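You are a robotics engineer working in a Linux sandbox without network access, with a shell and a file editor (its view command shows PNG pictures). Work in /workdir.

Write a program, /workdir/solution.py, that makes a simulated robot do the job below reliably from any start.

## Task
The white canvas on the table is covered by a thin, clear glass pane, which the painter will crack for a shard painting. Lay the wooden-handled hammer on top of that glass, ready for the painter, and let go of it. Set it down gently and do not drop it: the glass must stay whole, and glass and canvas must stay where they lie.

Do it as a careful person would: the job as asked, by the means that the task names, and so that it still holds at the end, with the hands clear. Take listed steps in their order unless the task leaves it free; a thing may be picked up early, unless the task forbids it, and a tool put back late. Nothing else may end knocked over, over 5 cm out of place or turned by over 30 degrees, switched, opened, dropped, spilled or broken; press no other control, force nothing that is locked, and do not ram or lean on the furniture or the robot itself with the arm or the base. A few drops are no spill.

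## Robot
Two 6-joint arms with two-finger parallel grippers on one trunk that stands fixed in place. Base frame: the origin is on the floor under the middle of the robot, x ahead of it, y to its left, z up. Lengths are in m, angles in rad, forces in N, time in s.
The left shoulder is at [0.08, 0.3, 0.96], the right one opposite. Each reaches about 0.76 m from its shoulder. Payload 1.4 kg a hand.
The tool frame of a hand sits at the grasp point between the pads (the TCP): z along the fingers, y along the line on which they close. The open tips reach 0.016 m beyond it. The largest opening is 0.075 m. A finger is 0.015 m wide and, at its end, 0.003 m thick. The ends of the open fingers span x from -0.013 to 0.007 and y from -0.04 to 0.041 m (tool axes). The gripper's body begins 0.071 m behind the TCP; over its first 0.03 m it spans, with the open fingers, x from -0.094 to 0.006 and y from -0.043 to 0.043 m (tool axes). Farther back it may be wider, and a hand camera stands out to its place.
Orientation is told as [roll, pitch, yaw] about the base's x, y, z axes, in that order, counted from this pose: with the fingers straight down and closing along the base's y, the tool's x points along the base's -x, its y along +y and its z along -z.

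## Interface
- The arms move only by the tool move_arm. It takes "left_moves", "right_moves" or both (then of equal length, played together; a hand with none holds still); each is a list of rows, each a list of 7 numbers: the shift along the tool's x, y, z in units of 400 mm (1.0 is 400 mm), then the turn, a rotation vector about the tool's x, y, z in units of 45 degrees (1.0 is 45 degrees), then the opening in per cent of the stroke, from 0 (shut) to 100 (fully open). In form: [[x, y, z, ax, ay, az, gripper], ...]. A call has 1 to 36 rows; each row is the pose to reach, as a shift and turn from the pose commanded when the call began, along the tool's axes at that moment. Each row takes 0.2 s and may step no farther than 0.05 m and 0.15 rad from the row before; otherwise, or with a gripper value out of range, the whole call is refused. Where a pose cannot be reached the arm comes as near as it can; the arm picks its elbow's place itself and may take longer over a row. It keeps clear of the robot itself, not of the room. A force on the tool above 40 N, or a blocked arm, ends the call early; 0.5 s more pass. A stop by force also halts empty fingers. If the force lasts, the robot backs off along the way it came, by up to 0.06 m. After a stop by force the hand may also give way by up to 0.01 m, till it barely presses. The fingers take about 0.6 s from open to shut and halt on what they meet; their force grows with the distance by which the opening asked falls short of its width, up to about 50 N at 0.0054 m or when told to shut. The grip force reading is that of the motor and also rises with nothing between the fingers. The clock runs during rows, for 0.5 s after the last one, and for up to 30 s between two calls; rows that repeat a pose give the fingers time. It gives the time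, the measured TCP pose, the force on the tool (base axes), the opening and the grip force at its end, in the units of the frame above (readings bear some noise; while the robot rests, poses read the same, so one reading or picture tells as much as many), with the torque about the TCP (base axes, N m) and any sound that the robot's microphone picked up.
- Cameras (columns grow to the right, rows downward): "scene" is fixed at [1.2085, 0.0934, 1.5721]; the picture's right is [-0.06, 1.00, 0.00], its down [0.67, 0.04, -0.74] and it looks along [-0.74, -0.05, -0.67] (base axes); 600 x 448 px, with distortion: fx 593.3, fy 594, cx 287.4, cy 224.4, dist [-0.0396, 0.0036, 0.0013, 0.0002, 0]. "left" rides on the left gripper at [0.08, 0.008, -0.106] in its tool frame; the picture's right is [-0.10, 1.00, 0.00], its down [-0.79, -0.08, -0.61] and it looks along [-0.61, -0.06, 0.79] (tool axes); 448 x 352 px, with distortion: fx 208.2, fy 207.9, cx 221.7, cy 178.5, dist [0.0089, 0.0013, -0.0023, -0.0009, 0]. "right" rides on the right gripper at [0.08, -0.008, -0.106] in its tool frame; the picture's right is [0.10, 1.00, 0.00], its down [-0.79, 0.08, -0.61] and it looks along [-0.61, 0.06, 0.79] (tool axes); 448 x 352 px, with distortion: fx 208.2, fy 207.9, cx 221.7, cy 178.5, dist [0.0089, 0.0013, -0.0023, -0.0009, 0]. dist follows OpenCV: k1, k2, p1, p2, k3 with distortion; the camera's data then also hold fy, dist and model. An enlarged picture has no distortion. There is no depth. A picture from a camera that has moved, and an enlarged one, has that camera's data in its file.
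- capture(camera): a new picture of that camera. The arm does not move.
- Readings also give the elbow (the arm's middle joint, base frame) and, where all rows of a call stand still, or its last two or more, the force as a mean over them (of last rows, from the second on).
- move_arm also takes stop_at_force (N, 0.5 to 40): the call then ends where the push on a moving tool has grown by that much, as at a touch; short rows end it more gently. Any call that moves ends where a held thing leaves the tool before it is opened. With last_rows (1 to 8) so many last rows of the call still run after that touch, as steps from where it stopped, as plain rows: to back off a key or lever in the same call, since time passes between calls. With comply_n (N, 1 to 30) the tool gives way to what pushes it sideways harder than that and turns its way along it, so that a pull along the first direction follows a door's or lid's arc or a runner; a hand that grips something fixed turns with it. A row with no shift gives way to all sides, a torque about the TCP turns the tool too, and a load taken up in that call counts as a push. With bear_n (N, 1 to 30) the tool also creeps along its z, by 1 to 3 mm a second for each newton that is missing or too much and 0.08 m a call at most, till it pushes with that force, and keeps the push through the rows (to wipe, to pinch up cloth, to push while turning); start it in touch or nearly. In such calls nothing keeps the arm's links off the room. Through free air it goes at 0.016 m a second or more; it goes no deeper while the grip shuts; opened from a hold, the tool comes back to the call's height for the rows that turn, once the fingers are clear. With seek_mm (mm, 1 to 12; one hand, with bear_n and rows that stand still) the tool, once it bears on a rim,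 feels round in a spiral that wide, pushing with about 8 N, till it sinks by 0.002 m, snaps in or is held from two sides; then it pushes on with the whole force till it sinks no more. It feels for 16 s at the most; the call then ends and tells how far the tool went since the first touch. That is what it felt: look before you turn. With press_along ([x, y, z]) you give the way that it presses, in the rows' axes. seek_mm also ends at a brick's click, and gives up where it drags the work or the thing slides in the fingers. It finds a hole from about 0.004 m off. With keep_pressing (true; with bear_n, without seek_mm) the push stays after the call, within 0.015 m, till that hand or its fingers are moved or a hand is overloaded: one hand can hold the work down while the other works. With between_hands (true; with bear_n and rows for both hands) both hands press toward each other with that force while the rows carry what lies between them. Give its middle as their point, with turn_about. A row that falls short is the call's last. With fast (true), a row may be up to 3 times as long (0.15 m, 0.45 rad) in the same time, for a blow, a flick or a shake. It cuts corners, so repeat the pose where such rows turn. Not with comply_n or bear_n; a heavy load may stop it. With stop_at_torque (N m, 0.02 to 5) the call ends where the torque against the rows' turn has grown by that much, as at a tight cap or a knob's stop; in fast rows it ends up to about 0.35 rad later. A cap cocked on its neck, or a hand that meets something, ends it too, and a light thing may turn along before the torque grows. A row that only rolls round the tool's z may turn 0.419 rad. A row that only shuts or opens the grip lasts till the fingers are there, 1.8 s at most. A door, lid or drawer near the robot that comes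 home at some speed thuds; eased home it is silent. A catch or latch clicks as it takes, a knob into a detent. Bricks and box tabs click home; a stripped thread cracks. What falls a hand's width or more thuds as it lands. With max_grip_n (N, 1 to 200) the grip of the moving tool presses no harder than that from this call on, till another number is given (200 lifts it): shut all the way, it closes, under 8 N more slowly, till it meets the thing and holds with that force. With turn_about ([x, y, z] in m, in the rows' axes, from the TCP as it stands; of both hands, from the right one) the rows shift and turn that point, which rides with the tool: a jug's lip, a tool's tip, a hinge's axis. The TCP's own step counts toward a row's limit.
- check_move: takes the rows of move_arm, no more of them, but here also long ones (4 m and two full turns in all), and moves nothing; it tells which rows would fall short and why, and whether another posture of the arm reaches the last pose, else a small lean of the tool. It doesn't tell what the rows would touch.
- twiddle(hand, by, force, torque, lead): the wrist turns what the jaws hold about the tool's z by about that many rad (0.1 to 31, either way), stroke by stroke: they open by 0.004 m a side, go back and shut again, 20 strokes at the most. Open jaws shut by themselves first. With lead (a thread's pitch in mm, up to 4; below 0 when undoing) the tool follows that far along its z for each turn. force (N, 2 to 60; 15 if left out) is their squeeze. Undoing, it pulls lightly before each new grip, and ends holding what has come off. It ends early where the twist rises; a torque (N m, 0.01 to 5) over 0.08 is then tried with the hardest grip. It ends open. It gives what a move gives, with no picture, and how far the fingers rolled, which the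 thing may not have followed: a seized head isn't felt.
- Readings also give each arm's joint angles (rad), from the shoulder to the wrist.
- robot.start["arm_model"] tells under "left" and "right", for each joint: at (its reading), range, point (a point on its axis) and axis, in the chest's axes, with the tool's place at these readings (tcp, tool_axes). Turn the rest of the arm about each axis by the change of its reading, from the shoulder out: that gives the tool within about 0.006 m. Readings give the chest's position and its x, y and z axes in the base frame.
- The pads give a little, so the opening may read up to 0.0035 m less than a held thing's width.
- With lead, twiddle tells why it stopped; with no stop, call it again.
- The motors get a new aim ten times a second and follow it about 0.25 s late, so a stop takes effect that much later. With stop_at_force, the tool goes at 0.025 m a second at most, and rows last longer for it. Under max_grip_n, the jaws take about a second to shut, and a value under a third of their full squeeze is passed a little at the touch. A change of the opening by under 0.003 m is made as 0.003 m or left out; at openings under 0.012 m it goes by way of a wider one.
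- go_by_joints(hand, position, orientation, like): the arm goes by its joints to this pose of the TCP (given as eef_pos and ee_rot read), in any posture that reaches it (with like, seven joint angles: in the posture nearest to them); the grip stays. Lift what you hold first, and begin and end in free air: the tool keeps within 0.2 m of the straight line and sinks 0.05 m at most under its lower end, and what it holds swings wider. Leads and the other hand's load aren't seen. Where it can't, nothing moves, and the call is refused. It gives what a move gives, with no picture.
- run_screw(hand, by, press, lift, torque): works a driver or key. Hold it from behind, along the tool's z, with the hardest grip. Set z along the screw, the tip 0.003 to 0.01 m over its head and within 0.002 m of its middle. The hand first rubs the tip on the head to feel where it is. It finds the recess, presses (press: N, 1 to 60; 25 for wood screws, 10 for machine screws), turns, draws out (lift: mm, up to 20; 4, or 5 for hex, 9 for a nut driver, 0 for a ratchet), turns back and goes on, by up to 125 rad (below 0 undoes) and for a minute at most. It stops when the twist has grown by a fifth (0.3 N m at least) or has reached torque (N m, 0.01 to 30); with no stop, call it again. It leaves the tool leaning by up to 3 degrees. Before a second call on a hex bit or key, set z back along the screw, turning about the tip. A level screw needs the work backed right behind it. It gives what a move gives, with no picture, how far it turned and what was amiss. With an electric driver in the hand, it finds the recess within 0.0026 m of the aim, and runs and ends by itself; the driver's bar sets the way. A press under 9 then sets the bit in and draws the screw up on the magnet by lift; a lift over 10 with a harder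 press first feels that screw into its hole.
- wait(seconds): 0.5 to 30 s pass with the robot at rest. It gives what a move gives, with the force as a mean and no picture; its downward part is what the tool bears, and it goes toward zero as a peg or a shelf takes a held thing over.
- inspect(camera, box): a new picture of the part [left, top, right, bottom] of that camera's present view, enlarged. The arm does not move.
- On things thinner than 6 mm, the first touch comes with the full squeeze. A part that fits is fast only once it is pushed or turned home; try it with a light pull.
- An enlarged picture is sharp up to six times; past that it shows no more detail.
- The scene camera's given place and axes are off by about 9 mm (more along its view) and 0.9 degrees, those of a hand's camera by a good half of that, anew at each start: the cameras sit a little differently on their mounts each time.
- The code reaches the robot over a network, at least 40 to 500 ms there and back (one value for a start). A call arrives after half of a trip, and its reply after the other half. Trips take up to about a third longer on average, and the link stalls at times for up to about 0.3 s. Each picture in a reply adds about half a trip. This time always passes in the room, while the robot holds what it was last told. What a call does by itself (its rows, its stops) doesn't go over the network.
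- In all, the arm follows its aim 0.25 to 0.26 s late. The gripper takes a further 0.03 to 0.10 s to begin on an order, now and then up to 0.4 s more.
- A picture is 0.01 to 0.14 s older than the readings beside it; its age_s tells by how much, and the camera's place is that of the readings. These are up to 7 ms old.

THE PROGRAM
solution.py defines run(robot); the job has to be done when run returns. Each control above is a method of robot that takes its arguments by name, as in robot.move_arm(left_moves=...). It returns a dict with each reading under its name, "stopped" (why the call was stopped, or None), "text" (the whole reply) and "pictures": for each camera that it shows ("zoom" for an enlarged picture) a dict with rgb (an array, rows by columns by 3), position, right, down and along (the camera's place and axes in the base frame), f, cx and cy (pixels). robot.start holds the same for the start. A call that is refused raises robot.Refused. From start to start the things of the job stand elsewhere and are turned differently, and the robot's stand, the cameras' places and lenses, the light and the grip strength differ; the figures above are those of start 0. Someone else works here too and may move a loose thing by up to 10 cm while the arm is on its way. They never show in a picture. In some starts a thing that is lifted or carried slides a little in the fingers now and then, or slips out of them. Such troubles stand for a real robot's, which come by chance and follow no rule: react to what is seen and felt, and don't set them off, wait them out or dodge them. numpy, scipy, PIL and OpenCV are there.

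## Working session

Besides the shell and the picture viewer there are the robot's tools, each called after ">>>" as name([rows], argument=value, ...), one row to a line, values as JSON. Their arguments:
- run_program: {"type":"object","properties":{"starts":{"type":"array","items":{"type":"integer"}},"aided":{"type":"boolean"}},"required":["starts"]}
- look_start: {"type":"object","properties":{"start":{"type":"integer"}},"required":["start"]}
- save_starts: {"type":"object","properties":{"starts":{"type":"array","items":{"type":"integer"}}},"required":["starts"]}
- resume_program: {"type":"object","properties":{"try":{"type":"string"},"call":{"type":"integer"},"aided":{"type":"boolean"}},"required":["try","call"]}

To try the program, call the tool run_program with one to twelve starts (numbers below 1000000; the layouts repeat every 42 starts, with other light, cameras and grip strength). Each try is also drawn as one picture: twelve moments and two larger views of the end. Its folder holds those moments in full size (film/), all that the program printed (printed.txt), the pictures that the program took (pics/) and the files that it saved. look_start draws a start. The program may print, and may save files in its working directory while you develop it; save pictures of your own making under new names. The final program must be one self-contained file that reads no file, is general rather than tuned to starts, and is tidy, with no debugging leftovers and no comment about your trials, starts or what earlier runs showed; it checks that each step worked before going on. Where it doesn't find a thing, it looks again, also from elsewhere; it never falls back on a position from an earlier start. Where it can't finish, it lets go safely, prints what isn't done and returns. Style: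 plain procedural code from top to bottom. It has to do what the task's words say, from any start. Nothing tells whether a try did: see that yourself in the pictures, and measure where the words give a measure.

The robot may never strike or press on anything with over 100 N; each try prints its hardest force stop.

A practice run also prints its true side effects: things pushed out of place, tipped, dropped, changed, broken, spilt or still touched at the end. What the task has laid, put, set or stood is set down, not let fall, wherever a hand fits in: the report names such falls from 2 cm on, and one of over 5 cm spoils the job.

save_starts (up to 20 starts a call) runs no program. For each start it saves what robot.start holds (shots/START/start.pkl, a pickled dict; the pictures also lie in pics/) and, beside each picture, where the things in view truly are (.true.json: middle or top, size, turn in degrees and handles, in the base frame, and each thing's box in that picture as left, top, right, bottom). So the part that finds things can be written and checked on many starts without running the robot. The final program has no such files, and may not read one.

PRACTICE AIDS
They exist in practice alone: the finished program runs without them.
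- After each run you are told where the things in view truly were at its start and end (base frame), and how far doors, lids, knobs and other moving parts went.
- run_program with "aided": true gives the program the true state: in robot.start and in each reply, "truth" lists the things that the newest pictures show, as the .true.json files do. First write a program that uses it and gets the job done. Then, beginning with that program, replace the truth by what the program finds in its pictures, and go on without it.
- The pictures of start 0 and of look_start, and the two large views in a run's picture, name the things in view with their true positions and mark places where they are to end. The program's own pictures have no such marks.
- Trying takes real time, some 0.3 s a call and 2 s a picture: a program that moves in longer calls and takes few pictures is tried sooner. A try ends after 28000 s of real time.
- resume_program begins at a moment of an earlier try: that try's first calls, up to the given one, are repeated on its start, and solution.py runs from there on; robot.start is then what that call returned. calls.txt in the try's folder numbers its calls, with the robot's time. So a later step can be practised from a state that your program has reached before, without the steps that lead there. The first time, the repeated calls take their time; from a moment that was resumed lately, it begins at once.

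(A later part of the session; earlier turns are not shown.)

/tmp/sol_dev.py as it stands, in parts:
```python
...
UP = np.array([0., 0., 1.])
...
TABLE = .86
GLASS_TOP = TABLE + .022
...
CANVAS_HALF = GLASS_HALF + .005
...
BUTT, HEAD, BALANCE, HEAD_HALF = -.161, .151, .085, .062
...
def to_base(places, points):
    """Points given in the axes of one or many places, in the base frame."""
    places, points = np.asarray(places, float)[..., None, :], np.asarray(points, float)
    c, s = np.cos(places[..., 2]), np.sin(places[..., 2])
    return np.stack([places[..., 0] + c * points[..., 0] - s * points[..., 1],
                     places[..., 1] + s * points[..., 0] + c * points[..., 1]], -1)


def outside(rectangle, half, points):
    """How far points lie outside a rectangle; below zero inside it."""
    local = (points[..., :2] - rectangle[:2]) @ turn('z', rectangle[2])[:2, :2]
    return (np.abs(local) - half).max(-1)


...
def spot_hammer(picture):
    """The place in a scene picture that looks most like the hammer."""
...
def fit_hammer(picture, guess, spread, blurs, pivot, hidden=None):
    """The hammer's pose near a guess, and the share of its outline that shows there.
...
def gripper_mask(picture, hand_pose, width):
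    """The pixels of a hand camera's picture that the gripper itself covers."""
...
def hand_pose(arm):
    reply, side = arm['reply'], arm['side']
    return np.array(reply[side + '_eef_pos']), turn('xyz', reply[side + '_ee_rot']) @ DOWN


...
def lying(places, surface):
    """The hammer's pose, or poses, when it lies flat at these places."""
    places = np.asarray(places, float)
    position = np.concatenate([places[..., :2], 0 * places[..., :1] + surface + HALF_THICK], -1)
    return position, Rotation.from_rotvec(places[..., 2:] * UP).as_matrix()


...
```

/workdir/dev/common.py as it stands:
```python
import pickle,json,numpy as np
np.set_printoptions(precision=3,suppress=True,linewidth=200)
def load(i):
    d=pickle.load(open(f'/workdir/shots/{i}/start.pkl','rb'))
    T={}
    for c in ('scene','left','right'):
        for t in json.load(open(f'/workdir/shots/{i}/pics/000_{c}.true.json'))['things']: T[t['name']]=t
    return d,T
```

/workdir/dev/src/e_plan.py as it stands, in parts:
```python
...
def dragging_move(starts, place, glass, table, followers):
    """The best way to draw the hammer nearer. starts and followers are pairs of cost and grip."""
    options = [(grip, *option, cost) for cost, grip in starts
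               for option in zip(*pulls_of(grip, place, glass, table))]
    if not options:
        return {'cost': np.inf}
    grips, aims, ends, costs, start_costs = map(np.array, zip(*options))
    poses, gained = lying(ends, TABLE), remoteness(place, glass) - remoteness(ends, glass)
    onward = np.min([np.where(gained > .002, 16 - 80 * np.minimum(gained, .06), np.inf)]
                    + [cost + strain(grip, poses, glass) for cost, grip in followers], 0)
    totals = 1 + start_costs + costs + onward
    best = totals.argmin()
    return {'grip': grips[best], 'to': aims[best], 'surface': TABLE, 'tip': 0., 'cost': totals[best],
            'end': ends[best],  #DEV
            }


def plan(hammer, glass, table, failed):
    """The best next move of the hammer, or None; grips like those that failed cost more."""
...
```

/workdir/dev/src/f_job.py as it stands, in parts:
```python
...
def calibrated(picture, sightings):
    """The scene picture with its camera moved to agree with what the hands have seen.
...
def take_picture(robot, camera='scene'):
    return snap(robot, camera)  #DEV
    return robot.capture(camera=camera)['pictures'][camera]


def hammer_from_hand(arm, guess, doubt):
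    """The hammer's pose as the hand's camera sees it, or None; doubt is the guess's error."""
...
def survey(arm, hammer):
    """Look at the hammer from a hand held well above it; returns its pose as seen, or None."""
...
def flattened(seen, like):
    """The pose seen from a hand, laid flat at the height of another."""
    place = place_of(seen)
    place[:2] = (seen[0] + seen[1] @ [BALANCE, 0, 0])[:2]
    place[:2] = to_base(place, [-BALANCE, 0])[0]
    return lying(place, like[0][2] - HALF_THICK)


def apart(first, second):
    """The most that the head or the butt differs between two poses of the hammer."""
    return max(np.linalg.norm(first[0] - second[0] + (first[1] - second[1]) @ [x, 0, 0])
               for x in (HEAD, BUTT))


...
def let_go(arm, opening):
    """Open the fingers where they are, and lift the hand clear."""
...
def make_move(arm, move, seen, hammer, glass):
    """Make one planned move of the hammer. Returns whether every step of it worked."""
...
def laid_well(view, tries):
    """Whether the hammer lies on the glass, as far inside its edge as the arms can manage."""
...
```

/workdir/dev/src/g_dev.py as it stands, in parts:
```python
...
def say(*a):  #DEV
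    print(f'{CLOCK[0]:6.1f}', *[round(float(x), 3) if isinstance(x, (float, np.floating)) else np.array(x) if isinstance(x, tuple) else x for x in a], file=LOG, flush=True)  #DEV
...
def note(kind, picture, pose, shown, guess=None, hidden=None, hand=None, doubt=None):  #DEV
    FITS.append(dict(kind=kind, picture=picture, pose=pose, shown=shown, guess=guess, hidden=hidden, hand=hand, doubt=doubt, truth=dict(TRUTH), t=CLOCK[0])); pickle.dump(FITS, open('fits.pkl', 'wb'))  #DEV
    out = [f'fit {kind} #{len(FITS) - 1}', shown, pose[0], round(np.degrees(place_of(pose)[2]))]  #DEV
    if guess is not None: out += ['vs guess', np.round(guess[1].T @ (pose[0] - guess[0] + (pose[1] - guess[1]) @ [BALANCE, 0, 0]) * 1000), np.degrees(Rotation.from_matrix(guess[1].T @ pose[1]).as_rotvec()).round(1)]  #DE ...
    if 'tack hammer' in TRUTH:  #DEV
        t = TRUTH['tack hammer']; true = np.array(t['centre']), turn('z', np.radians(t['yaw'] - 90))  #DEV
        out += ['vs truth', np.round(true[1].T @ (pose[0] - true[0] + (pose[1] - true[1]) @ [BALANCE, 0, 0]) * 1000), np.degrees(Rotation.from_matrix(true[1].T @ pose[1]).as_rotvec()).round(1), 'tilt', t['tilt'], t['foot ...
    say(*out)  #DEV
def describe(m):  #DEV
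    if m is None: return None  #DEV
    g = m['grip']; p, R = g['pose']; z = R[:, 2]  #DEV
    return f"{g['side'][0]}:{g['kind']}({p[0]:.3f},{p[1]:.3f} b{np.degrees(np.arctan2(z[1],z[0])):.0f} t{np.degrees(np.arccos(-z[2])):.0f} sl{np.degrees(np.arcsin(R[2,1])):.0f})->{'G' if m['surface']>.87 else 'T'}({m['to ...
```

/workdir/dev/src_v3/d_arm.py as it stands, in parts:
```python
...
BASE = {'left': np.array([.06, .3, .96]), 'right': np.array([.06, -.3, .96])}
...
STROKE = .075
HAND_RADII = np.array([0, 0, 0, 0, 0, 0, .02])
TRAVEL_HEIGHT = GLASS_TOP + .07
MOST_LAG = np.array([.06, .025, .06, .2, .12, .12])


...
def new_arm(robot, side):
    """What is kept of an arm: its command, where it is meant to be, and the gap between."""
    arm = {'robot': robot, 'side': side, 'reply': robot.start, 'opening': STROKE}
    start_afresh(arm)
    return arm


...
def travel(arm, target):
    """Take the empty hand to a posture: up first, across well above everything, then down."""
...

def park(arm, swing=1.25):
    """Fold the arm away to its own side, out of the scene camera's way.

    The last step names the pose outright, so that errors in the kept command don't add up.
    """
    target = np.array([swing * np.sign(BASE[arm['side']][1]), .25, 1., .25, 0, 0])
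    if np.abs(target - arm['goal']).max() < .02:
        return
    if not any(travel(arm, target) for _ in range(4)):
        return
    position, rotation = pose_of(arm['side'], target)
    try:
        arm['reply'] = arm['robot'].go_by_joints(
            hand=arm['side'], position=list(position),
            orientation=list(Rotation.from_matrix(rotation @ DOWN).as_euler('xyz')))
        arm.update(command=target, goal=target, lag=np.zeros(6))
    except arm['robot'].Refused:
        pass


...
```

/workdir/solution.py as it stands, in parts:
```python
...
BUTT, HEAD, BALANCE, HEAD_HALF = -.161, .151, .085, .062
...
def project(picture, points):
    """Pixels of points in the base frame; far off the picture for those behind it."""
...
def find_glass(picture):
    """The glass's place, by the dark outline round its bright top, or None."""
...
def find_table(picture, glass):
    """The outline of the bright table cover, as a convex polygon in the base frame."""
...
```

```bash
cd /workdir && cat dev/src/f_job.py dev/src/g_dev.py
```

```text
# ---------------------------------------------------------------- finding things

def corrected(picture, change):
    """The picture with its camera shifted and turned a little."""
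    rotation = Rotation.from_rotvec(change[3:]).as_matrix()
    return dict(picture, position=picture['position'] + change[:3],
                **{axis: rotation @ picture[axis] for axis in ('right', 'down', 'along')})


def calibrated(picture, sightings):
    """The scene picture with its camera moved to agree with what the hands have seen.

    A sighting is a point in the base frame and the scene camera's pixel for it.
    """
    change, spread = np.zeros(6), np.array([.007, .007, .007, .014, .014, .014])
    if sightings:
        points, pixels = map(np.array, zip(*sightings))
        for _ in range(2):
            now = project(corrected(picture, change * spread), points)
            slopes = np.array([project(corrected(picture, (change + nudge) * spread), points) - now
                               for nudge in np.eye(6) * .01]).reshape(6, -1) / .01
            change = np.linalg.solve(slopes @ slopes.T + 3. ** 2 * len(points) * np.eye(6),
                                     slopes @ ((pixels - now).ravel() + slopes.T @ change))
    return corrected(picture, change * spread)


def hammer_in_scene(picture, glass, near=None):
    """The pose of the lying hammer in a scene picture, or None; near narrows the search."""
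    if near is None:
        place = spot_hammer(picture)
        raised = place.copy()
        raised[:2] += ((picture['position'][:2] - place[:2]) * (GLASS_TOP - TABLE)
                       / (picture['position'][2] - TABLE))
        on_glass = outside(glass, CANVAS_HALF, to_base(raised, [BALANCE, 0]))[0] < 0
        near = lying(raised, GLASS_TOP) if on_glass else lying(place, TABLE)
    pose, shown = fit_hammer(picture, near, np.array([.006, .006, 1e-4, 1e-3, 1e-3, .04]),
                             (2.5, 1.5, 1.), near[0])
    note('scene', picture, pose, shown)  #DEV
    return pose if shown > .45 else None


def read_scene(picture, sightings):
    """The glass, the table and the hammer in a scene picture, or None if one is missing."""
    picture = calibrated(picture, sightings)
    glass = find_glass(picture)
    hammer = None if glass is None else hammer_in_scene(picture, glass)
    say('glass', glass, DEBUG)  #DEV
    if hammer is None:
        return None
    return {'picture': picture, 'glass': glass, 'table': find_table(picture, glass),
            'hammer': hammer}


def take_picture(robot, camera='scene'):
    return snap(robot, camera)  #DEV
    return robot.capture(camera=camera)['pictures'][camera]


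def hammer_from_hand(arm, guess, doubt):
    """The hammer's pose as the hand's camera sees it, or None; doubt is the guess's error."""
    side = arm['side']
    picture = take_picture(arm['robot'], side)
    hand = hand_pose(arm)
    hidden = gripper_mask(picture, hand, arm['reply'][side + '_width'])
    spread = np.array([doubt, doubt, .6 * doubt, 2 * doubt, 2 * doubt, 2 * doubt])
    blurs = [blur for blur in (12, 8, 5, 3, 2, 1.2) if blur < 600 * doubt]
    pose, shown = fit_hammer(picture, guess, spread, blurs, hand[0], hidden)
    note('hand', picture, pose, shown, guess, hidden, hand, doubt)  #DEV
    return pose if shown > .6 else None


def survey(arm, hammer):
    """Look at the hammer from a hand held well above it; returns its pose as seen, or None."""
    base = BASE[arm['side']]
    head, middle = [hammer[0] + hammer[1] @ [x, 0, 0] - base for x in (HEAD, 0)]
    target = head if np.hypot(*head[:2]) < np.hypot(*middle[:2]) + .05 else (head + 2 * middle) / 3
    target = .75 * target + .25 * middle
    distance = np.hypot(*target[:2])
    for back, rise in ((.07, .105), (.11, .135)):
        tilt = np.interp(distance, (.4, .55, .75), (.35, .52, .8))
        posture = np.array([np.arctan2(target[1], target[0]), 0, hammer[0][2] + rise, tilt, 0, 0])
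        posture[1] = max(distance - back + WRIST[2] * np.sin(tilt) - WRIST[0] * np.cos(tilt), .27)
        posture[1] += min(arm_limits(posture)[0] - .012, 0)
        travel(arm, within_reach(posture))
        seen = hammer_from_hand(arm, (hammer[0] + .008 * UP, hammer[1]), .028)
        if seen is not None:
            return seen
    return None


def flattened(seen, like):
    """The pose seen from a hand, laid flat at the height of another."""
    place = place_of(seen)
    place[:2] = (seen[0] + seen[1] @ [BALANCE, 0, 0])[:2]
    place[:2] = to_base(place, [-BALANCE, 0])[0]
    return lying(place, like[0][2] - HALF_THICK)


def apart(first, second):
    """The most that the head or the butt differs between two poses of the hammer."""
    return max(np.linalg.norm(first[0] - second[0] + (first[1] - second[1]) @ [x, 0, 0])
               for x in (HEAD, BUTT))


# ---------------------------------------------------------------- moving the hammer

def raised(posture, height):
    return posture + (0, 0, height, 0, 0, 0)


def sidestep(grip, distance):
    """A sweeping grip's pose, shifted toward the hammer; any other grip's pose as it is."""
    position, rotation = grip['pose']
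    ahead = rotation[:, 2] * (1, 1, 0) / np.hypot(*rotation[:2, 2])
    sideways = np.cross(UP, ahead) * np.sign(np.cross(UP, ahead) @ rotation[:, 0])
    return position + distance * sideways * (grip['kind'] == 'sweep'), rotation


def approach(arm, grip, seen):
    """Bring the hand to just above a grip, and look again. Returns the hammer's pose, or None."""
    landing = sidestep(grip, -SWEEP_GAP)
    arm['opening'] = grip['opening']
    before = compose(seen, landing)
    if not travel(arm, within_reach(posture_of(arm['side'], before) + (0, -.015, .05, 0, 0, 0))):
        return None
    seen = hammer_from_hand(arm, seen, .012)
    if seen is None or np.linalg.norm(compose(seen, landing)[0] - before[0]) > .025:
        return None
    target = posture_of(arm['side'], compose(seen, landing))
    say('target', target, 'reach', arm_limits(target))  #DEV
    for height in (.035, .016):
        if not follow(arm, [raised(target, height)], .4):
            return None
        learn_lag(arm, .8)
    return seen


def land(arm, grip, seen):
    """Lower the fingertips onto what the hammer lies on. Returns whether they got there."""
    expected = compose(seen, grip['pose'])[0][2]
    sweeping = grip['kind'] == 'sweep'
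    touch = feel_down(arm, expected, 3, .008 if sweeping else .035)
    say('touch', touch, 'expected', expected - .002)  #DEV
    snap(arm['robot'], arm['side'], 'touch')  #DEV
    return (touch is not None or sweeping) and hand_pose(arm)[0][2] < expected + .015


def pinch(arm):
    """Shut the fingers. Returns whether the hammer is between them."""
    ease(arm, .7)
    width = set_opening(arm, 0)
    ease(arm)
    say('width', width)  #DEV
    return .006 < width < .036


def holding(arm):
    return arm['opening'] == 0 and arm['reply'][arm['side'] + '_width'] > .005


def sweep(arm, move, seen):
    """Push the hammer along in short steps, letting the soft arm catch up after each."""
    grip, shift = move['grip'], np.r_[move['shift'], 0]
    position, rotation = compose(seen, sidestep(grip, .01))
    position[2] = hand_pose(arm)[0][2] + .004
    ease(arm)
    if not (follow(arm, [raised(arm['goal'], .004)]) and settle(arm, .002, lowering=False)):
        return False
    for share in np.linspace(0, 1, 2 + int(np.linalg.norm(shift) / .012)):
        posture = posture_of(arm['side'], (position + share * shift, rotation))
        if not (follow(arm, [posture], .3) and settle(arm, .004, lowering=False)):
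            return False
        if share == 0:
            arm['lag'] = arm['lag'] + (0, 0, .01, .015, 0, 0)  # drawn back, the arm hangs lower
        if share in (0, 1): snap(arm['robot'], arm['side'], 'swept'); snap(arm['robot'], 'scene', 'swept')  #DEV
    return True


def way_between(grip, start, end):
    """Places for the hammer that keep the gripping hand on an arc about its arm's base."""
    base, (point, rotation) = BASE[grip['side']][:2], grip['pose']
    bearing = np.arctan2(-rotation[1, 0], -rotation[0, 0])
    polar = []
    for place in (start, end):
        x, y = to_base(place, point[:2])[0] - base
        polar.append([np.arctan2(y, x), np.hypot(x, y), wrap(place[2] + bearing - np.arctan2(y, x))])
    polar = np.array(polar)
    length = np.linalg.norm((polar[1] - polar[0]) * (polar[:, 1].max(), 1, .2))
    swing, radius, aslant = np.linspace(*polar, 2 + int(length / .05)).T
    outward = np.c_[np.cos(swing), np.sin(swing)]
    places = np.c_[base + radius[:, None] * outward, aslant + swing - bearing]
    places[:, :2] = to_base(places, -point[:2])[:, 0]
    too_near = np.maximum(.22 - to_base(places, [BUTT, 0])[:, 0, 0], 0)
    places[1:-1, :2] += (too_near[:, None] * outward)[1:-1]
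    return places


def postures_along(arm, grip, hammer, places, surface, tip=0.):
    """The hand's postures with the held hammer at these places, allowing for the arm's sag."""
    start = posture_of(arm['side'], compose(hammer, grip['pose']))
    postures = posture_of(arm['side'], compose(lying(places, surface), tipped(grip['pose'], tip)))
    postures[:, 2] += .07 * np.maximum(postures[:, 1] - start[1], 0)
    return postures + arm['goal'] - start


def carry(arm, move, hammer, glass):
    """Take the held hammer to the move's place and set it down. Returns whether it got there.

    If the arm is stopped on the way, the hammer is set down where it is.
    """
    grip = move['grip']
    places = way_between(grip, place_of(hammer), move['to'])
    if grip['kind'] == 'drag':
        height = TABLE + .008
    elif canvas_room(places, glass).min() < .05:
        height = TABLE + CARRY_RISE
    else:
        height = TABLE + .03
    way = postures_along(arm, grip, hammer, places, height)
    down = postures_along(arm, grip, hammer, places, move['surface'], move['tip'])[-1]
    clearance = height - move['surface']
    for index, posture in enumerate([*way, raised(down, clearance)]):
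        arrived = any(follow(arm, [posture], .5 if index else .35) for _ in range(2))
        if arrived and index in (0, len(way)):
            arrived = settle(arm, .005, lowering=index > 0)
        else:
            learn_lag(arm, .7, lowering=False)
        if grip['kind'] == 'carry' and CHECK: snap(arm['robot'], 'scene', 'way')  #DEV
        if not holding(arm):
            return False
        if not arrived:
            feel_down(arm, arm['goal'][2] - (height - GLASS_TOP), 4, .05)
            return False
    if clearance > .02:
        follow(arm, [raised(down, min(clearance - .015, .015))], .25)
    touch = feel_down(arm, down[2], 4)
    say('set down', touch, 'expected', down[2], 'lag', arm['lag'])  #DEV
    if grip['kind'] == 'carry':  #DEV
        snap(arm['robot'], arm['side'], 'down'); snap(arm['robot'], 'scene', 'down')  #DEV
    return touch is not None


def let_go(arm, opening):
    """Open the fingers where they are, and lift the hand clear."""
    if arm['opening'] < opening:
        ease(arm, .5)
        set_opening(arm, opening)
    ease(arm)
    follow(arm, [raised(arm['goal'], .045)], .35)
    settle(arm, .012)


def make_move(arm, move, seen, hammer, glass):
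    """Make one planned move of the hammer. Returns whether every step of it worked."""
    grip = move['grip']
    seen = approach(arm, grip, seen)
    if seen is None or not land(arm, grip, seen):
        return False
    if grip['kind'] == 'sweep':
        return sweep(arm, dict(move, shift=move['to'][:2] - hammer[0][:2]), seen)
    hammer = flattened(seen, hammer)
    if grip['kind'] == 'hook':
        places = way_between(grip, place_of(hammer), move['to'])
        return follow(arm, raised(postures_along(arm, grip, hammer, places, TABLE)[1:], -.002), .25)
    return pinch(arm) and carry(arm, move, hammer, glass)


def laid_well(view, tries):
    """Whether the hammer lies on the glass, as far inside its edge as the arms can manage."""
    if view['hammer'][0][2] < GLASS_TOP:
        return False
    head, whole = glass_margins(place_of(view['hammer']), view['glass'])
    say('margins', head, whole)  #DEV
    return head > .004 and (whole > .004 or tries > 0)


def run(robot):
    arms = {side: new_arm(robot, side) for side in BASE}
    sightings, failed, placings = [], [], 0
    for attempt in range(16):
        for arm in arms.values():
            park(arm)
            arm['opening'] = STROKE
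        picture = take_picture(robot)
        view = read_scene(picture, sightings)
        if view is None:
            continue
        if laid_well(view, placings):
            print('The hammer lies on the glass.')
            return
        move = plan(view['hammer'], view['glass'], view['table'], failed)
        head = view['hammer'][0] + view['hammer'][1] @ [HEAD, 0, 0]
        side = move['grip']['side'] if move else min(BASE, key=lambda s: np.linalg.norm(head - BASE[s]))
        seen = survey(arms[side], view['hammer'])
        if seen is None:
            continue
        again = hammer_in_scene(calibrated(take_picture(robot), sightings), view['glass'], view['hammer'])
        if again is None or apart(again, view['hammer']) > .012:
            park(arms[side])
            again = hammer_in_scene(calibrated(take_picture(robot), sightings), view['glass'], view['hammer'])
        if again is None or apart(again, view['hammer']) > .012:
            continue
        hammer = flattened(seen, view['hammer'])
        sightings.append((hammer[0] + hammer[1] @ [BALANCE, 0, 0],
                          project(view['picture'], again[0] + again[1] @ [BALANCE, 0, 0])))
        view = read_scene(picture, sightings) or view
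        move = plan(hammer, view['glass'], view['table'], failed)
        say('PLAN', describe(move))  #DEV
        if move is None:
            break
        if move['grip']['side'] != side:
            park(arms[side])
            side = move['grip']['side']
            seen = survey(arms[side], hammer)
            if seen is None:
                continue
        if not make_move(arms[side], move, seen, hammer, view['glass']):
            failed.append(move['grip'])
            say('FAILED')  #DEV
        elif move['surface'] == GLASS_TOP:
            placings += 1
        let_go(arms[side], move['grip']['opening'])
    for arm in arms.values():
        park(arm)
    print('Not done: the hammer does not lie on the glass.')


import pickle  #DEV
CHECK = True  #DEV
np.set_printoptions(precision=3, suppress=True, linewidth=200)  #DEV
LOG, TRUTH, FITS, CLOCK = open('log.txt', 'w'), {}, [], [0.]  #DEV
def say(*a):  #DEV
    print(f'{CLOCK[0]:6.1f}', *[round(float(x), 3) if isinstance(x, (float, np.floating)) else np.array(x) if isinstance(x, tuple) else x for x in a], file=LOG, flush=True)  #DEV
def trace(arm, goal):  #DEV
    r, h = arm['reply'], arm['side']; m = posture_of(h, hand_pose(arm)); CLOCK[0] = r['time_s']  #DEV
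    odd = [l for l in r['text'].split('\n') if any(w in l.lower() for w in ('short', 'sound', 'heard', 'microphone'))]  #DEV
    say('   .', h[0], m, 'err', np.round((goal - m) * 1000).astype(int), 'lead', np.round((arm['command'] - m) * 1000).astype(int), 'F', np.round(r[h + '_ft_force']).astype(int), r[h + '_width'])  #DEV
    if odd or r['stopped']: say('!!', r['stopped'], odd)  #DEV
def snap(robot, camera, tag=None):  #DEV
    r = robot.capture(camera=camera)  #DEV
    for t in r.get('truth') or []: TRUTH[t['name']] = t  #DEV
    if tag and 'tack hammer' in TRUTH: t = TRUTH['tack hammer']; say('truth', tag, t['centre'], t['yaw'] - 90, t['tilt'], t['foot_top_z'])  #DEV
    if tag and tag != 'way': FITS.append(dict(kind=tag, picture=r['pictures'][camera], pose=None, shown=0, truth=dict(TRUTH), t=CLOCK[0])); pickle.dump(FITS, open('fits.pkl', 'wb'))  #DEV
    return r['pictures'][camera]  #DEV
def note(kind, picture, pose, shown, guess=None, hidden=None, hand=None, doubt=None):  #DEV
    FITS.append(dict(kind=kind, picture=picture, pose=pose, shown=shown, guess=guess, hidden=hidden, hand=hand, doubt=doubt, truth=dict(TRUTH), t=CLOCK[0])); pickle.dump(FITS, open('fits.pkl', 'wb'))  #DEV
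    out = [f'fit {kind} #{len(FITS) - 1}', shown, pose[0], round(np.degrees(place_of(pose)[2]))]  #DEV
    if guess is not None: out += ['vs guess', np.round(guess[1].T @ (pose[0] - guess[0] + (pose[1] - guess[1]) @ [BALANCE, 0, 0]) * 1000), np.degrees(Rotation.from_matrix(guess[1].T @ pose[1]).as_rotvec()).round(1)]  #DEV
    if 'tack hammer' in TRUTH:  #DEV
        t = TRUTH['tack hammer']; true = np.array(t['centre']), turn('z', np.radians(t['yaw'] - 90))  #DEV
        out += ['vs truth', np.round(true[1].T @ (pose[0] - true[0] + (pose[1] - true[1]) @ [BALANCE, 0, 0]) * 1000), np.degrees(Rotation.from_matrix(true[1].T @ pose[1]).as_rotvec()).round(1), 'tilt', t['tilt'], t['foot_top_z']]  #DEV
    say(*out)  #DEV
def describe(m):  #DEV
    if m is None: return None  #DEV
    g = m['grip']; p, R = g['pose']; z = R[:, 2]  #DEV
    return f"{g['side'][0]}:{g['kind']}({p[0]:.3f},{p[1]:.3f} b{np.degrees(np.arctan2(z[1],z[0])):.0f} t{np.degrees(np.arccos(-z[2])):.0f} sl{np.degrees(np.arcsin(R[2,1])):.0f})->{'G' if m['surface']>.87 else 'T'}({m['to'][0]:.2f},{m['to'][1]:.2f},{np.degrees(wrap(m['to'][2])):.0f}){' tip%.2f'%m['tip'] if m['tip'] else ''} c{m['cost']:.1f}"  #DEV
```

View /workdir/start0/pics/000_scene.png

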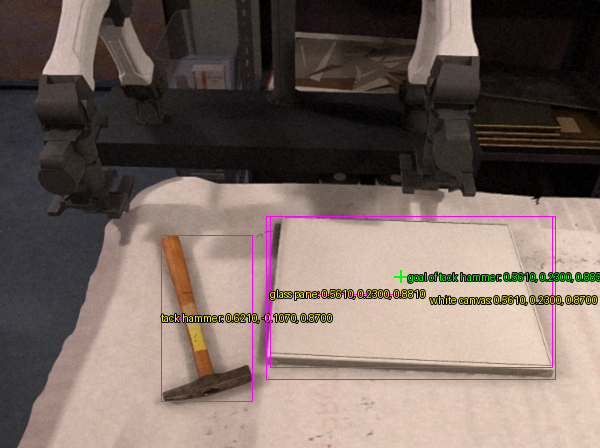

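```bash
cd /workdir; ls runs | tail -30; cat dev/t_plan.py dev/t_sim.py dev/t_case.py dev/sum.py
```

```text
022_start26
022_start27
022_start28
022_start29
022_start30
022_start31
022_start7
023_start32
023_start33
023_start34
023_start35
023_start36
023_start37
023_start38
023_start39
023_start40
023_start41
024_start2
025_start2
025_start22
025_start29
025_start34
025_start40
025_start7
026_start2
026_start22
026_start34
026_start40
026_start7
026_start9
import sys,time,pickle; sys.path.insert(0,'/workdir/dev')
from common import *; import build,cv2
S=build.module('abcde')
def desc(m):
    g=m['grip']; p,R=g['pose']; z=R[:,2]
    return f"{g['side'][0]}:{g['kind']}({p[0]:.3f},{p[1]:.3f} b{np.degrees(np.arctan2(z[1],z[0])):.0f} t{np.degrees(np.arccos(-z[2])):.0f} sl{np.degrees(np.arcsin(R[2,1])):.0f})->{'G' if m['surface']>.87 else 'T'}({m['to'][0]:.2f},{m['to'][1]:.2f},{np.degrees(S.wrap(m['to'][2])):.0f}){' tip%.2f'%m['tip'] if m['tip'] else ''} c{m['cost']:.1f}"
if __name__=='__main__':
  v=np.array([.3,.45,.9,.6,.4,.7]); P=S.pose_of('left',v); assert np.allclose(S.posture_of('left',P),v)
  for i in map(int,sys.argv[1:]):
    d,T=load(i); p=d['pictures']['scene']; t0=time.time()
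    G=T['glass pane']; H=T['tack hammer']; g=np.r_[G['centre'][:2],np.radians(G['yaw'])]; h=np.r_[H['centre'][:2],np.radians(H['yaw']-90)]
    table=S.find_table(p,g); t1=time.time(); out=[]
    for k in range(5):
        m=S.plan(S.lying(h,S.TABLE),g,table,[])
        if m is None: out.append('NONE'); break
        out.append(desc(m)); h=m.get('end',m['to'])
        if m['surface']>.87: out.append(f"margin {np.round(S.glass_margins(h,g),3)}"); break
    print(i,' '.join(out),f'{t1-t0:.1f}s {time.time()-t1:.1f}s',flush=True)
"""offline: plan chains on displaced layouts.  python3 dev/t_sim.py N layouts..."""
import sys,time; sys.path.insert(0,'/workdir/dev')
from t_plan import *
cm=S.carrying_moves
for i in map(int,sys.argv[2:]):
    d,T=load(i); p=d['pictures']['scene']; G=T['glass pane']; H=T['tack hammer']; rng=np.random.default_rng(i)
    off=np.array([.016,0,0]); g=np.r_[G['centre'][:2],np.radians(G['yaw'])]; h0=np.r_[H['centre'][:2],np.radians(H['yaw']-90)]+off
    table=S.find_table(p,g)+off[:2]; g=g+off; C=cm(g,table); S.carrying_moves=lambda a,b:C
    for v in range(int(sys.argv[1])):
        h=h0
        while v:
            a=rng.uniform(-np.pi,np.pi); h=h0+np.r_[rng.uniform(.04,.1)*np.array([np.cos(a),np.sin(a)]),rng.uniform(-.15,.15)]
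            if S.canvas_room(h,g)>.015 and S.edge_room(h,table)>0: break
        r=S.remoteness(h,g); out=[]; h1=h; ok='LOOP'
        for k in range(10):
            m=S.plan(S.lying(h,S.TABLE),g,table,[])
            if m is None: ok='NONE'; break
            out.append(m['grip']['side'][0]+m['grip']['kind'][0]); h=m.get('end',m['to'])
            if m['surface']>.87: ok='ok'; break
        print(i,v,ok,np.round(h1-h0,2),'rem %.3f'%r,' '.join(out),np.round(S.glass_margins(h,g),3) if ok=='ok' else '',flush=True)
"""draw plan chains: python3 dev/t_case.py L:V ..."""
import sys,time; sys.path.insert(0,'/workdir/dev')
from t_plan import *
cm=S.carrying_moves; ims=[]
def px(p): p=np.atleast_2d(p); return np.c_[(.6-p[:,1])*450,(1.15-p[:,0])*450].astype(np.int32)
for a_ in sys.argv[1:]:
    i,V=map(int,a_.split(':'))
    d,T=load(i); p=d['pictures']['scene']; G=T['glass pane']; H=T['tack hammer']; rng=np.random.default_rng(i)
    off=np.array([.016,0,0]); g=np.r_[G['centre'][:2],np.radians(G['yaw'])]; h0=np.r_[H['centre'][:2],np.radians(H['yaw']-90)]+off
    table=S.find_table(p,g)+off[:2]; g=g+off; C=cm(g,table); S.carrying_moves=lambda a,b:C
    for v in range(V+1):
        h=h0
        while v:
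            a=rng.uniform(-np.pi,np.pi); h=h0+np.r_[rng.uniform(.04,.1)*np.array([np.cos(a),np.sin(a)]),rng.uniform(-.15,.15)]
            if S.canvas_room(h,g)>.015 and S.edge_room(h,table)>0: break
    im=np.full((500,540,3),255,np.uint8); cv2.polylines(im,[px(table)],True,(0,0,0)); cv2.polylines(im,[px(S.to_base(g,S.CANVAS_HALF*[[1,1],[1,-1],[-1,-1],[-1,1]]))],True,(200,0,0),2)
    for B in S.BASE.values():
        for r in (.67,.76): cv2.circle(im,tuple(px(B[:2])[0].tolist()),int(r*450),(180,180,180))
    print('==',a_)
    for k in range(7):
        col=(0,0,255) if k==0 else (0,40*k,0)
        cv2.polylines(im,[px(S.to_base(h,[[S.BUTT,0],[S.HEAD,0],[S.HEAD,.062],[S.HEAD,-.062]]))],False,col,2)
        m=S.plan(S.lying(h,S.TABLE),g,table,[])
        if m is None: print('  NONE rem %.3f'%S.remoteness(h,g)); break
        print('  ',desc(m),'rem %.3f'%S.remoteness(h,g)); h=m.get('end',m['to'])
        if m['surface']>.87: break
    cv2.putText(im,a_,(5,20),0,.7,(0,0,0),2); ims.append(im)
while len(ims)%4: ims.append(ims[0]*0)
cv2.imwrite('/workdir/pics/show.png',np.vstack([np.hstack(ims[i:i+4]) for i in range(0,len(ims),4)]))
"""python3 dev/sum.py NNN [starts]: one line per move"""
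import sys,glob,re,numpy as np
run=sys.argv[1]; only=sys.argv[2:]
for d in sorted(glob.glob(f'/workdir/runs/{run}_start*'),key=lambda d:int(d.split('start')[-1])):
    s=d.split('start')[-1]
    if only and s not in only: continue
    print('==',s,f'(L{int(s)%42})',end=''); way=[]; last=None
    for l in open(d+'/log.txt'):
        w=l.split()
        if len(w)<2 or w[1]=='.': continue
        l=re.sub(r' +',' ',l.strip()); rest=l.split(' ',1)[1]
        if w[1]=='PLAN': print('\n',w[0],rest[5:],end=' |'); way=[]
        elif w[1]=='touch': print(' t%s'%('None' if w[2]=='None' else '%+d'%round(1000*(float(w[2])-float(w[4])))),end='')
        elif w[1]=='width': print(' w'+w[2],end='')
        elif w[1]=='FAILED': print(' FAILED',end='')
        elif w[1]=='!!': print(' !!'+('reach' if 'out of reach' in l else rest[2:70]),end='')
        elif w[1]=='margins': print(' margins',w[2],w[3],end='')
        elif w[1]=='set':
            print(' down%s'%('None' if w[3]=='None' else '%+d'%round(1000*(float(w[3])-float(w[5])))),end='')
            if way: print(' low',' '.join(way),end='')
        elif w[1]=='truth':
            v=[float(x) for x in re.findall(r'-?\d+\.?\d*',l.split(w[2],1)[1])]
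            if w[2]=='way': way.append('%d'%round(1000*(v[5]-.858)))
            elif w[2] in('swept','touch') and v[:4]!=last: print(f' @({v[0]:.3f},{v[1]:.3f},{v[3]:.0f})',end=''); last=v[:4]
            elif w[2]=='down' and v[:4]!=last: print(f' tilt{v[4]:.0f}',end=''); last=v[:4]
        elif w[1]=='fit' and float(w[4])<(.7 if w[2]=='hand' else .6): print(f' [{w[2]}{w[3]} {w[4]}]',end='')
        elif w[1]=='glass' and 'None' in l: print(' [no glass]',end='')
    print()
```

```bash
cd /workdir && cp -r dev/src dev/src_v4 && python3 - <<'EOF'
import re
p='dev/src/f_job.py'; s=open(p).read()

old=s[s.index('def hammer_in_scene('):s.index('def take_picture(')]
new='''def hammer_guess(picture, glass):
    """The pose, on the glass or on the table, at which a picture most likely shows the hammer."""
    place = spot_hammer(picture)
    higher, eye = place.copy(), picture['position']
    higher[:2] += (eye[:2] - place[:2]) * (GLASS_TOP - TABLE) / (eye[2] - TABLE)
    on_glass = outside(glass, CANVAS_HALF, to_base(higher, [BALANCE, 0]))[0] < 0
    return lying(higher, GLASS_TOP) if on_glass else lying(place, TABLE)


def hammer_in_scene(picture, guess):
    """The pose of the lying hammer near a guess in a scene picture, or None."""
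    spread = np.array([.006, .006, 1e-4, 1e-3, 1e-3, .04])
    pose, shown = fit_hammer(picture, guess, spread, (2.5, 1.5, 1.), guess[0])
    note('scene', picture, pose, shown)  #DEV
    if 'hammer' in BLIND and pose[0][2] < GLASS_TOP: return None  #DEV
    return pose if shown > .45 else None


'''
s=s.replace(old,new)

old=s[s.index('def hammer_from_hand('):s.index('def survey(')]
new='''def hammer_from_hand(arm, picture, guess, doubt):
    """The hammer's pose in a picture from a hand, or None; doubt is the guess's likely error."""
    hand = hand_pose(arm)
    hidden = gripper_mask(picture, hand, arm['reply'][arm['side'] + '_width'])
    spread = np.array([doubt, doubt, .6 * doubt, 2 * doubt, 2 * doubt, 2 * doubt])
    blurs = [blur for blur in (12, 8, 5, 3, 2, 1.2) if blur < 600 * doubt]
    pose, shown = fit_hammer(picture, guess, spread, blurs, hand[0], hidden)
    note('hand', picture, pose, shown, guess, hidden, hand, doubt)  #DEV
    return pose if shown > .6 else None


'''
s=s.replace(old,new)
s=s.replace("""        seen = hammer_from_hand(arm, (hammer[0] + .008 * UP, hammer[1]), .028)
""","""        picture = take_picture(arm['robot'], arm['side'])
        seen = hammer_from_hand(arm, picture, (hammer[0] + .008 * UP, hammer[1]), .028)
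""")
s=s.replace("""    seen = hammer_from_hand(arm, seen, .012)
""","""    seen = hammer_from_hand(arm, take_picture(arm['robot'], arm['side']), seen, .012)
""")
open(p,'w').write(s)
EOF
grep -n "def run" -A 60 dev/src/f_job.py | head -5
```

```text
267:def run(robot):
268-    arms = {side: new_arm(robot, side) for side in BASE}
269-    sightings, failed, placings = [], [], 0
270-    for attempt in range(16):
271-        for arm in arms.values():
```

```bash
cd /workdir && python3 - <<'EOF'
p='dev/src/f_job.py'; s=open(p).read()

# search + calibration go after `apart`
marker='# ---------------------------------------------------------------- moving the hammer'
new='''def picture_from(arms, camera, swing):
    """A picture from the scene camera with both arms parked, or from a hand held high."""
    for side, arm in arms.items():
        if side != camera:
            park(arm, swing if camera == 'scene' else PARK_SWING)
    if camera != 'scene':
        travel(arms[camera], np.array([swing, .3, 1.15, .55, 0, 0]))
    return take_picture(arms['left']['robot'], camera)


def glass_and_table(picture):
    glass = find_glass(picture)
    say('glass', glass, DEBUG)  #DEV
    if 'glass' in BLIND and picture['position'][0] > 1: return {}  #DEV
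    return {} if glass is None else {'glass': glass, 'table': find_table(picture, glass)}


def look_around(arms, sightings):
    """The glass, the table and the hammer, or None if one of them shows from nowhere."""
    view = {}
    for camera, swing in LOOKS:
        taken = picture_from(arms, camera, swing)
        picture = calibrated(taken, sightings) if camera == 'scene' else taken
        view = view or glass_and_table(picture)
        if not view:
            continue
        guess = hammer_guess(picture, view['glass'])
        if camera == 'scene':
            hammer = hammer_in_scene(picture, guess)
        else:
            hammer = hammer_from_hand(arms[camera], picture, guess, .02)
        if hammer is not None:
            return dict(view, hammer=flattened(hammer, guess),
                        scene=taken if camera == 'scene' else None)
    return None


def matched(arm, view, seen, sightings):
    """The view, brought into agreement with the hammer's pose as a hand has seen it.

    Returns None if the hammer has been moved in between.
    """
    hammer = flattened(seen, view['hammer'])
    if view['scene'] is None:
        return dict(view, hammer=hammer)
    for _ in range(2):
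        picture = calibrated(take_picture(arm['robot']), sightings)
        again = hammer_in_scene(picture, view['hammer'])
        if again is not None and apart(again, view['hammer']) < .012:
            sightings.append((along_hammer(hammer, BALANCE),
                              project(picture, along_hammer(again, BALANCE))))
            return dict(view, hammer=hammer, **glass_and_table(calibrated(view['scene'], sightings)))
        park(arm)
    return None


'''
s=s.replace(marker,new+marker)

old=s[s.index('def run(robot):'):]
new='''def next_move(arms, view, sightings, failed):
    """Look at the hammer from close by, and plan. Returns the move, the view and what the hand saw.

    The move is None if there is none, and the view too if the hammer isn't where it was.
    """
    move = plan(view['hammer'], view['glass'], view['table'], failed)
    head = along_hammer(view['hammer'], HEAD)
    side = move['grip']['side'] if move else min(BASE, key=lambda s: np.linalg.norm(head - BASE[s]))
    seen = survey(arms[side], view['hammer'])
    view = seen and matched(arms[side], view, seen, sightings)
    move = view and plan(view['hammer'], view['glass'], view['table'], failed)
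    if view: say('PLAN', describe(move))  #DEV
    if move and move['grip']['side'] != side:
        park(arms[side])
        seen = survey(arms[move['grip']['side']], view['hammer'])
    return move, view, seen


def run(robot):
    arms = {side: new_arm(robot, side) for side in BASE}
    sightings, failed, placings, setbacks = [], [], 0, 0
    for attempt in range(MOST_MOVES + 1):
        view = look_around(arms, sightings)
        if view and laid_well(view, placings):
            trouble = None
            break
        trouble = 'the hammer did not get onto the glass' if view else 'glass or hammer not found'
        if attempt == MOST_MOVES or setbacks == MOST_SETBACKS:
            break
        move, view, seen = next_move(arms, view, sightings, failed) if view else (None, None, None)
        if not (move and seen):
            setbacks += 1
            continue
        arm, setbacks = arms[move['grip']['side']], 0
        if not make_move(arm, move, seen, view['hammer'], view['glass']):
            failed.append(move['grip'])
            say('FAILED')  #DEV
        elif move['surface'] == GLASS_TOP:
            placings += 1
        let_go(arm, move['grip']['opening'])
        arm['opening'] = STROKE
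    for arm in arms.values():
        park(arm)
    print(f'Not done: {trouble}.' if trouble else 'The hammer lies on the glass.')


'''
s=s.replace(old,new)
s=s.replace('''# ---------------------------------------------------------------- finding things

''','''# ---------------------------------------------------------------- finding things

LOOKS = [('scene', PARK_SWING), ('scene', 1.6), ('left', -.5), ('right', .5),
         ('left', .1), ('right', -.1)]  # camera, swing of the arms
MOST_MOVES, MOST_SETBACKS = 26, 4


''')
s=s.replace('''    place[:2] = (seen[0] + seen[1] @ [BALANCE, 0, 0])[:2]''','''    place[:2] = along_hammer(seen, BALANCE)[:2]''')
s=s.replace('''    return max(np.linalg.norm(first[0] - second[0] + (first[1] - second[1]) @ [x, 0, 0])
               for x in (HEAD, BUTT))''','''    return max(np.linalg.norm(along_hammer(first, x) - along_hammer(second, x))
               for x in (HEAD, BUTT))''')
s=s.replace('''    head, middle = [hammer[0] + hammer[1] @ [x, 0, 0] - base for x in (HEAD, 0)]''','''    head, middle = along_hammer(hammer, HEAD) - base, hammer[0] - base''')
s=s.replace('''def survey(arm, hammer):''','''def along_hammer(pose, x):
    return pose[0] + x * pose[1][:, 0]


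def survey(arm, hammer):''')
open(p,'w').write(s)

p='dev/src/d_arm.py'; s=open(p).read()
s=s.replace("def park(arm, swing=1.25):","def park(arm, swing=PARK_SWING):").replace("TRAVEL_HEIGHT = GLASS_TOP + .07\n","TRAVEL_HEIGHT = GLASS_TOP + .07\nPARK_SWING = 1.25\n")
open(p,'w').write(s)
p='dev/src/g_dev.py'; s=open(p).read()
s=s.replace("CHECK = True  #DEV","CHECK, BLIND = False, ()  #DEV")
open(p,'w').write(s)
p='dev/src/e_plan.py'; s=open(p).read()
s=s.replace("""    return {'grip': grips[best], 'to': aims[best], 'surface': TABLE, 'tip': 0., 'cost': totals[best],
            'end': ends[best],  #DEV
            }
""","""    return {'grip': grips[best], 'to': aims[best], 'surface': TABLE, 'tip': 0., 'cost': totals[best], 'end': ends[best]}  #DEV
    return {'grip': grips[best], 'to': aims[best], 'surface': TABLE, 'cost': totals[best], 'tip': 0.}
""")
open(p,'w').write(s)
EOF
python3 dev/build.py && python3 -c "
import ast;ast.parse(open('/workdir/solution.py').read())" && python3 -m pyflakes solution.py 2>/dev/null | head; python3 dev/t_case.py 2:0 19:1 8:4 2:4
```

```text
== 2:0
   r:sweep(0.150,0.064 b168 t75 sl71)->T(0.83,0.03,-155) c20.2 rem 0.729
   r:sweep(0.129,0.055 b-150 t75 sl71)->T(0.85,0.02,177) c17.9 rem 0.725
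  NONE rem 0.708
== 19:1
   r:sweep(0.137,-0.043 b114 t75 sl-71)->T(0.89,-0.30,-135) c18.7 rem 0.714
  NONE rem 0.699
== 8:4
   r:sweep(0.143,0.062 b180 t75 sl71)->T(0.95,-0.34,167) c19.1 rem 0.750
   r:sweep(0.135,0.059 b-156 t75 sl71)->T(0.94,-0.32,154) c20.3 rem 0.746
   r:sweep(0.125,0.048 b-138 t75 sl71)->T(0.92,-0.31,140) c19.0 rem 0.741
   r:sweep(0.128,0.045 b-126 t75 sl71)->T(0.90,-0.30,130) c18.9 rem 0.737
   r:sweep(0.130,0.044 b-120 t75 sl71)->T(0.88,-0.27,125) c21.3 rem 0.734
  NONE rem 0.732
== 2:4
  NONE rem 0.757
```

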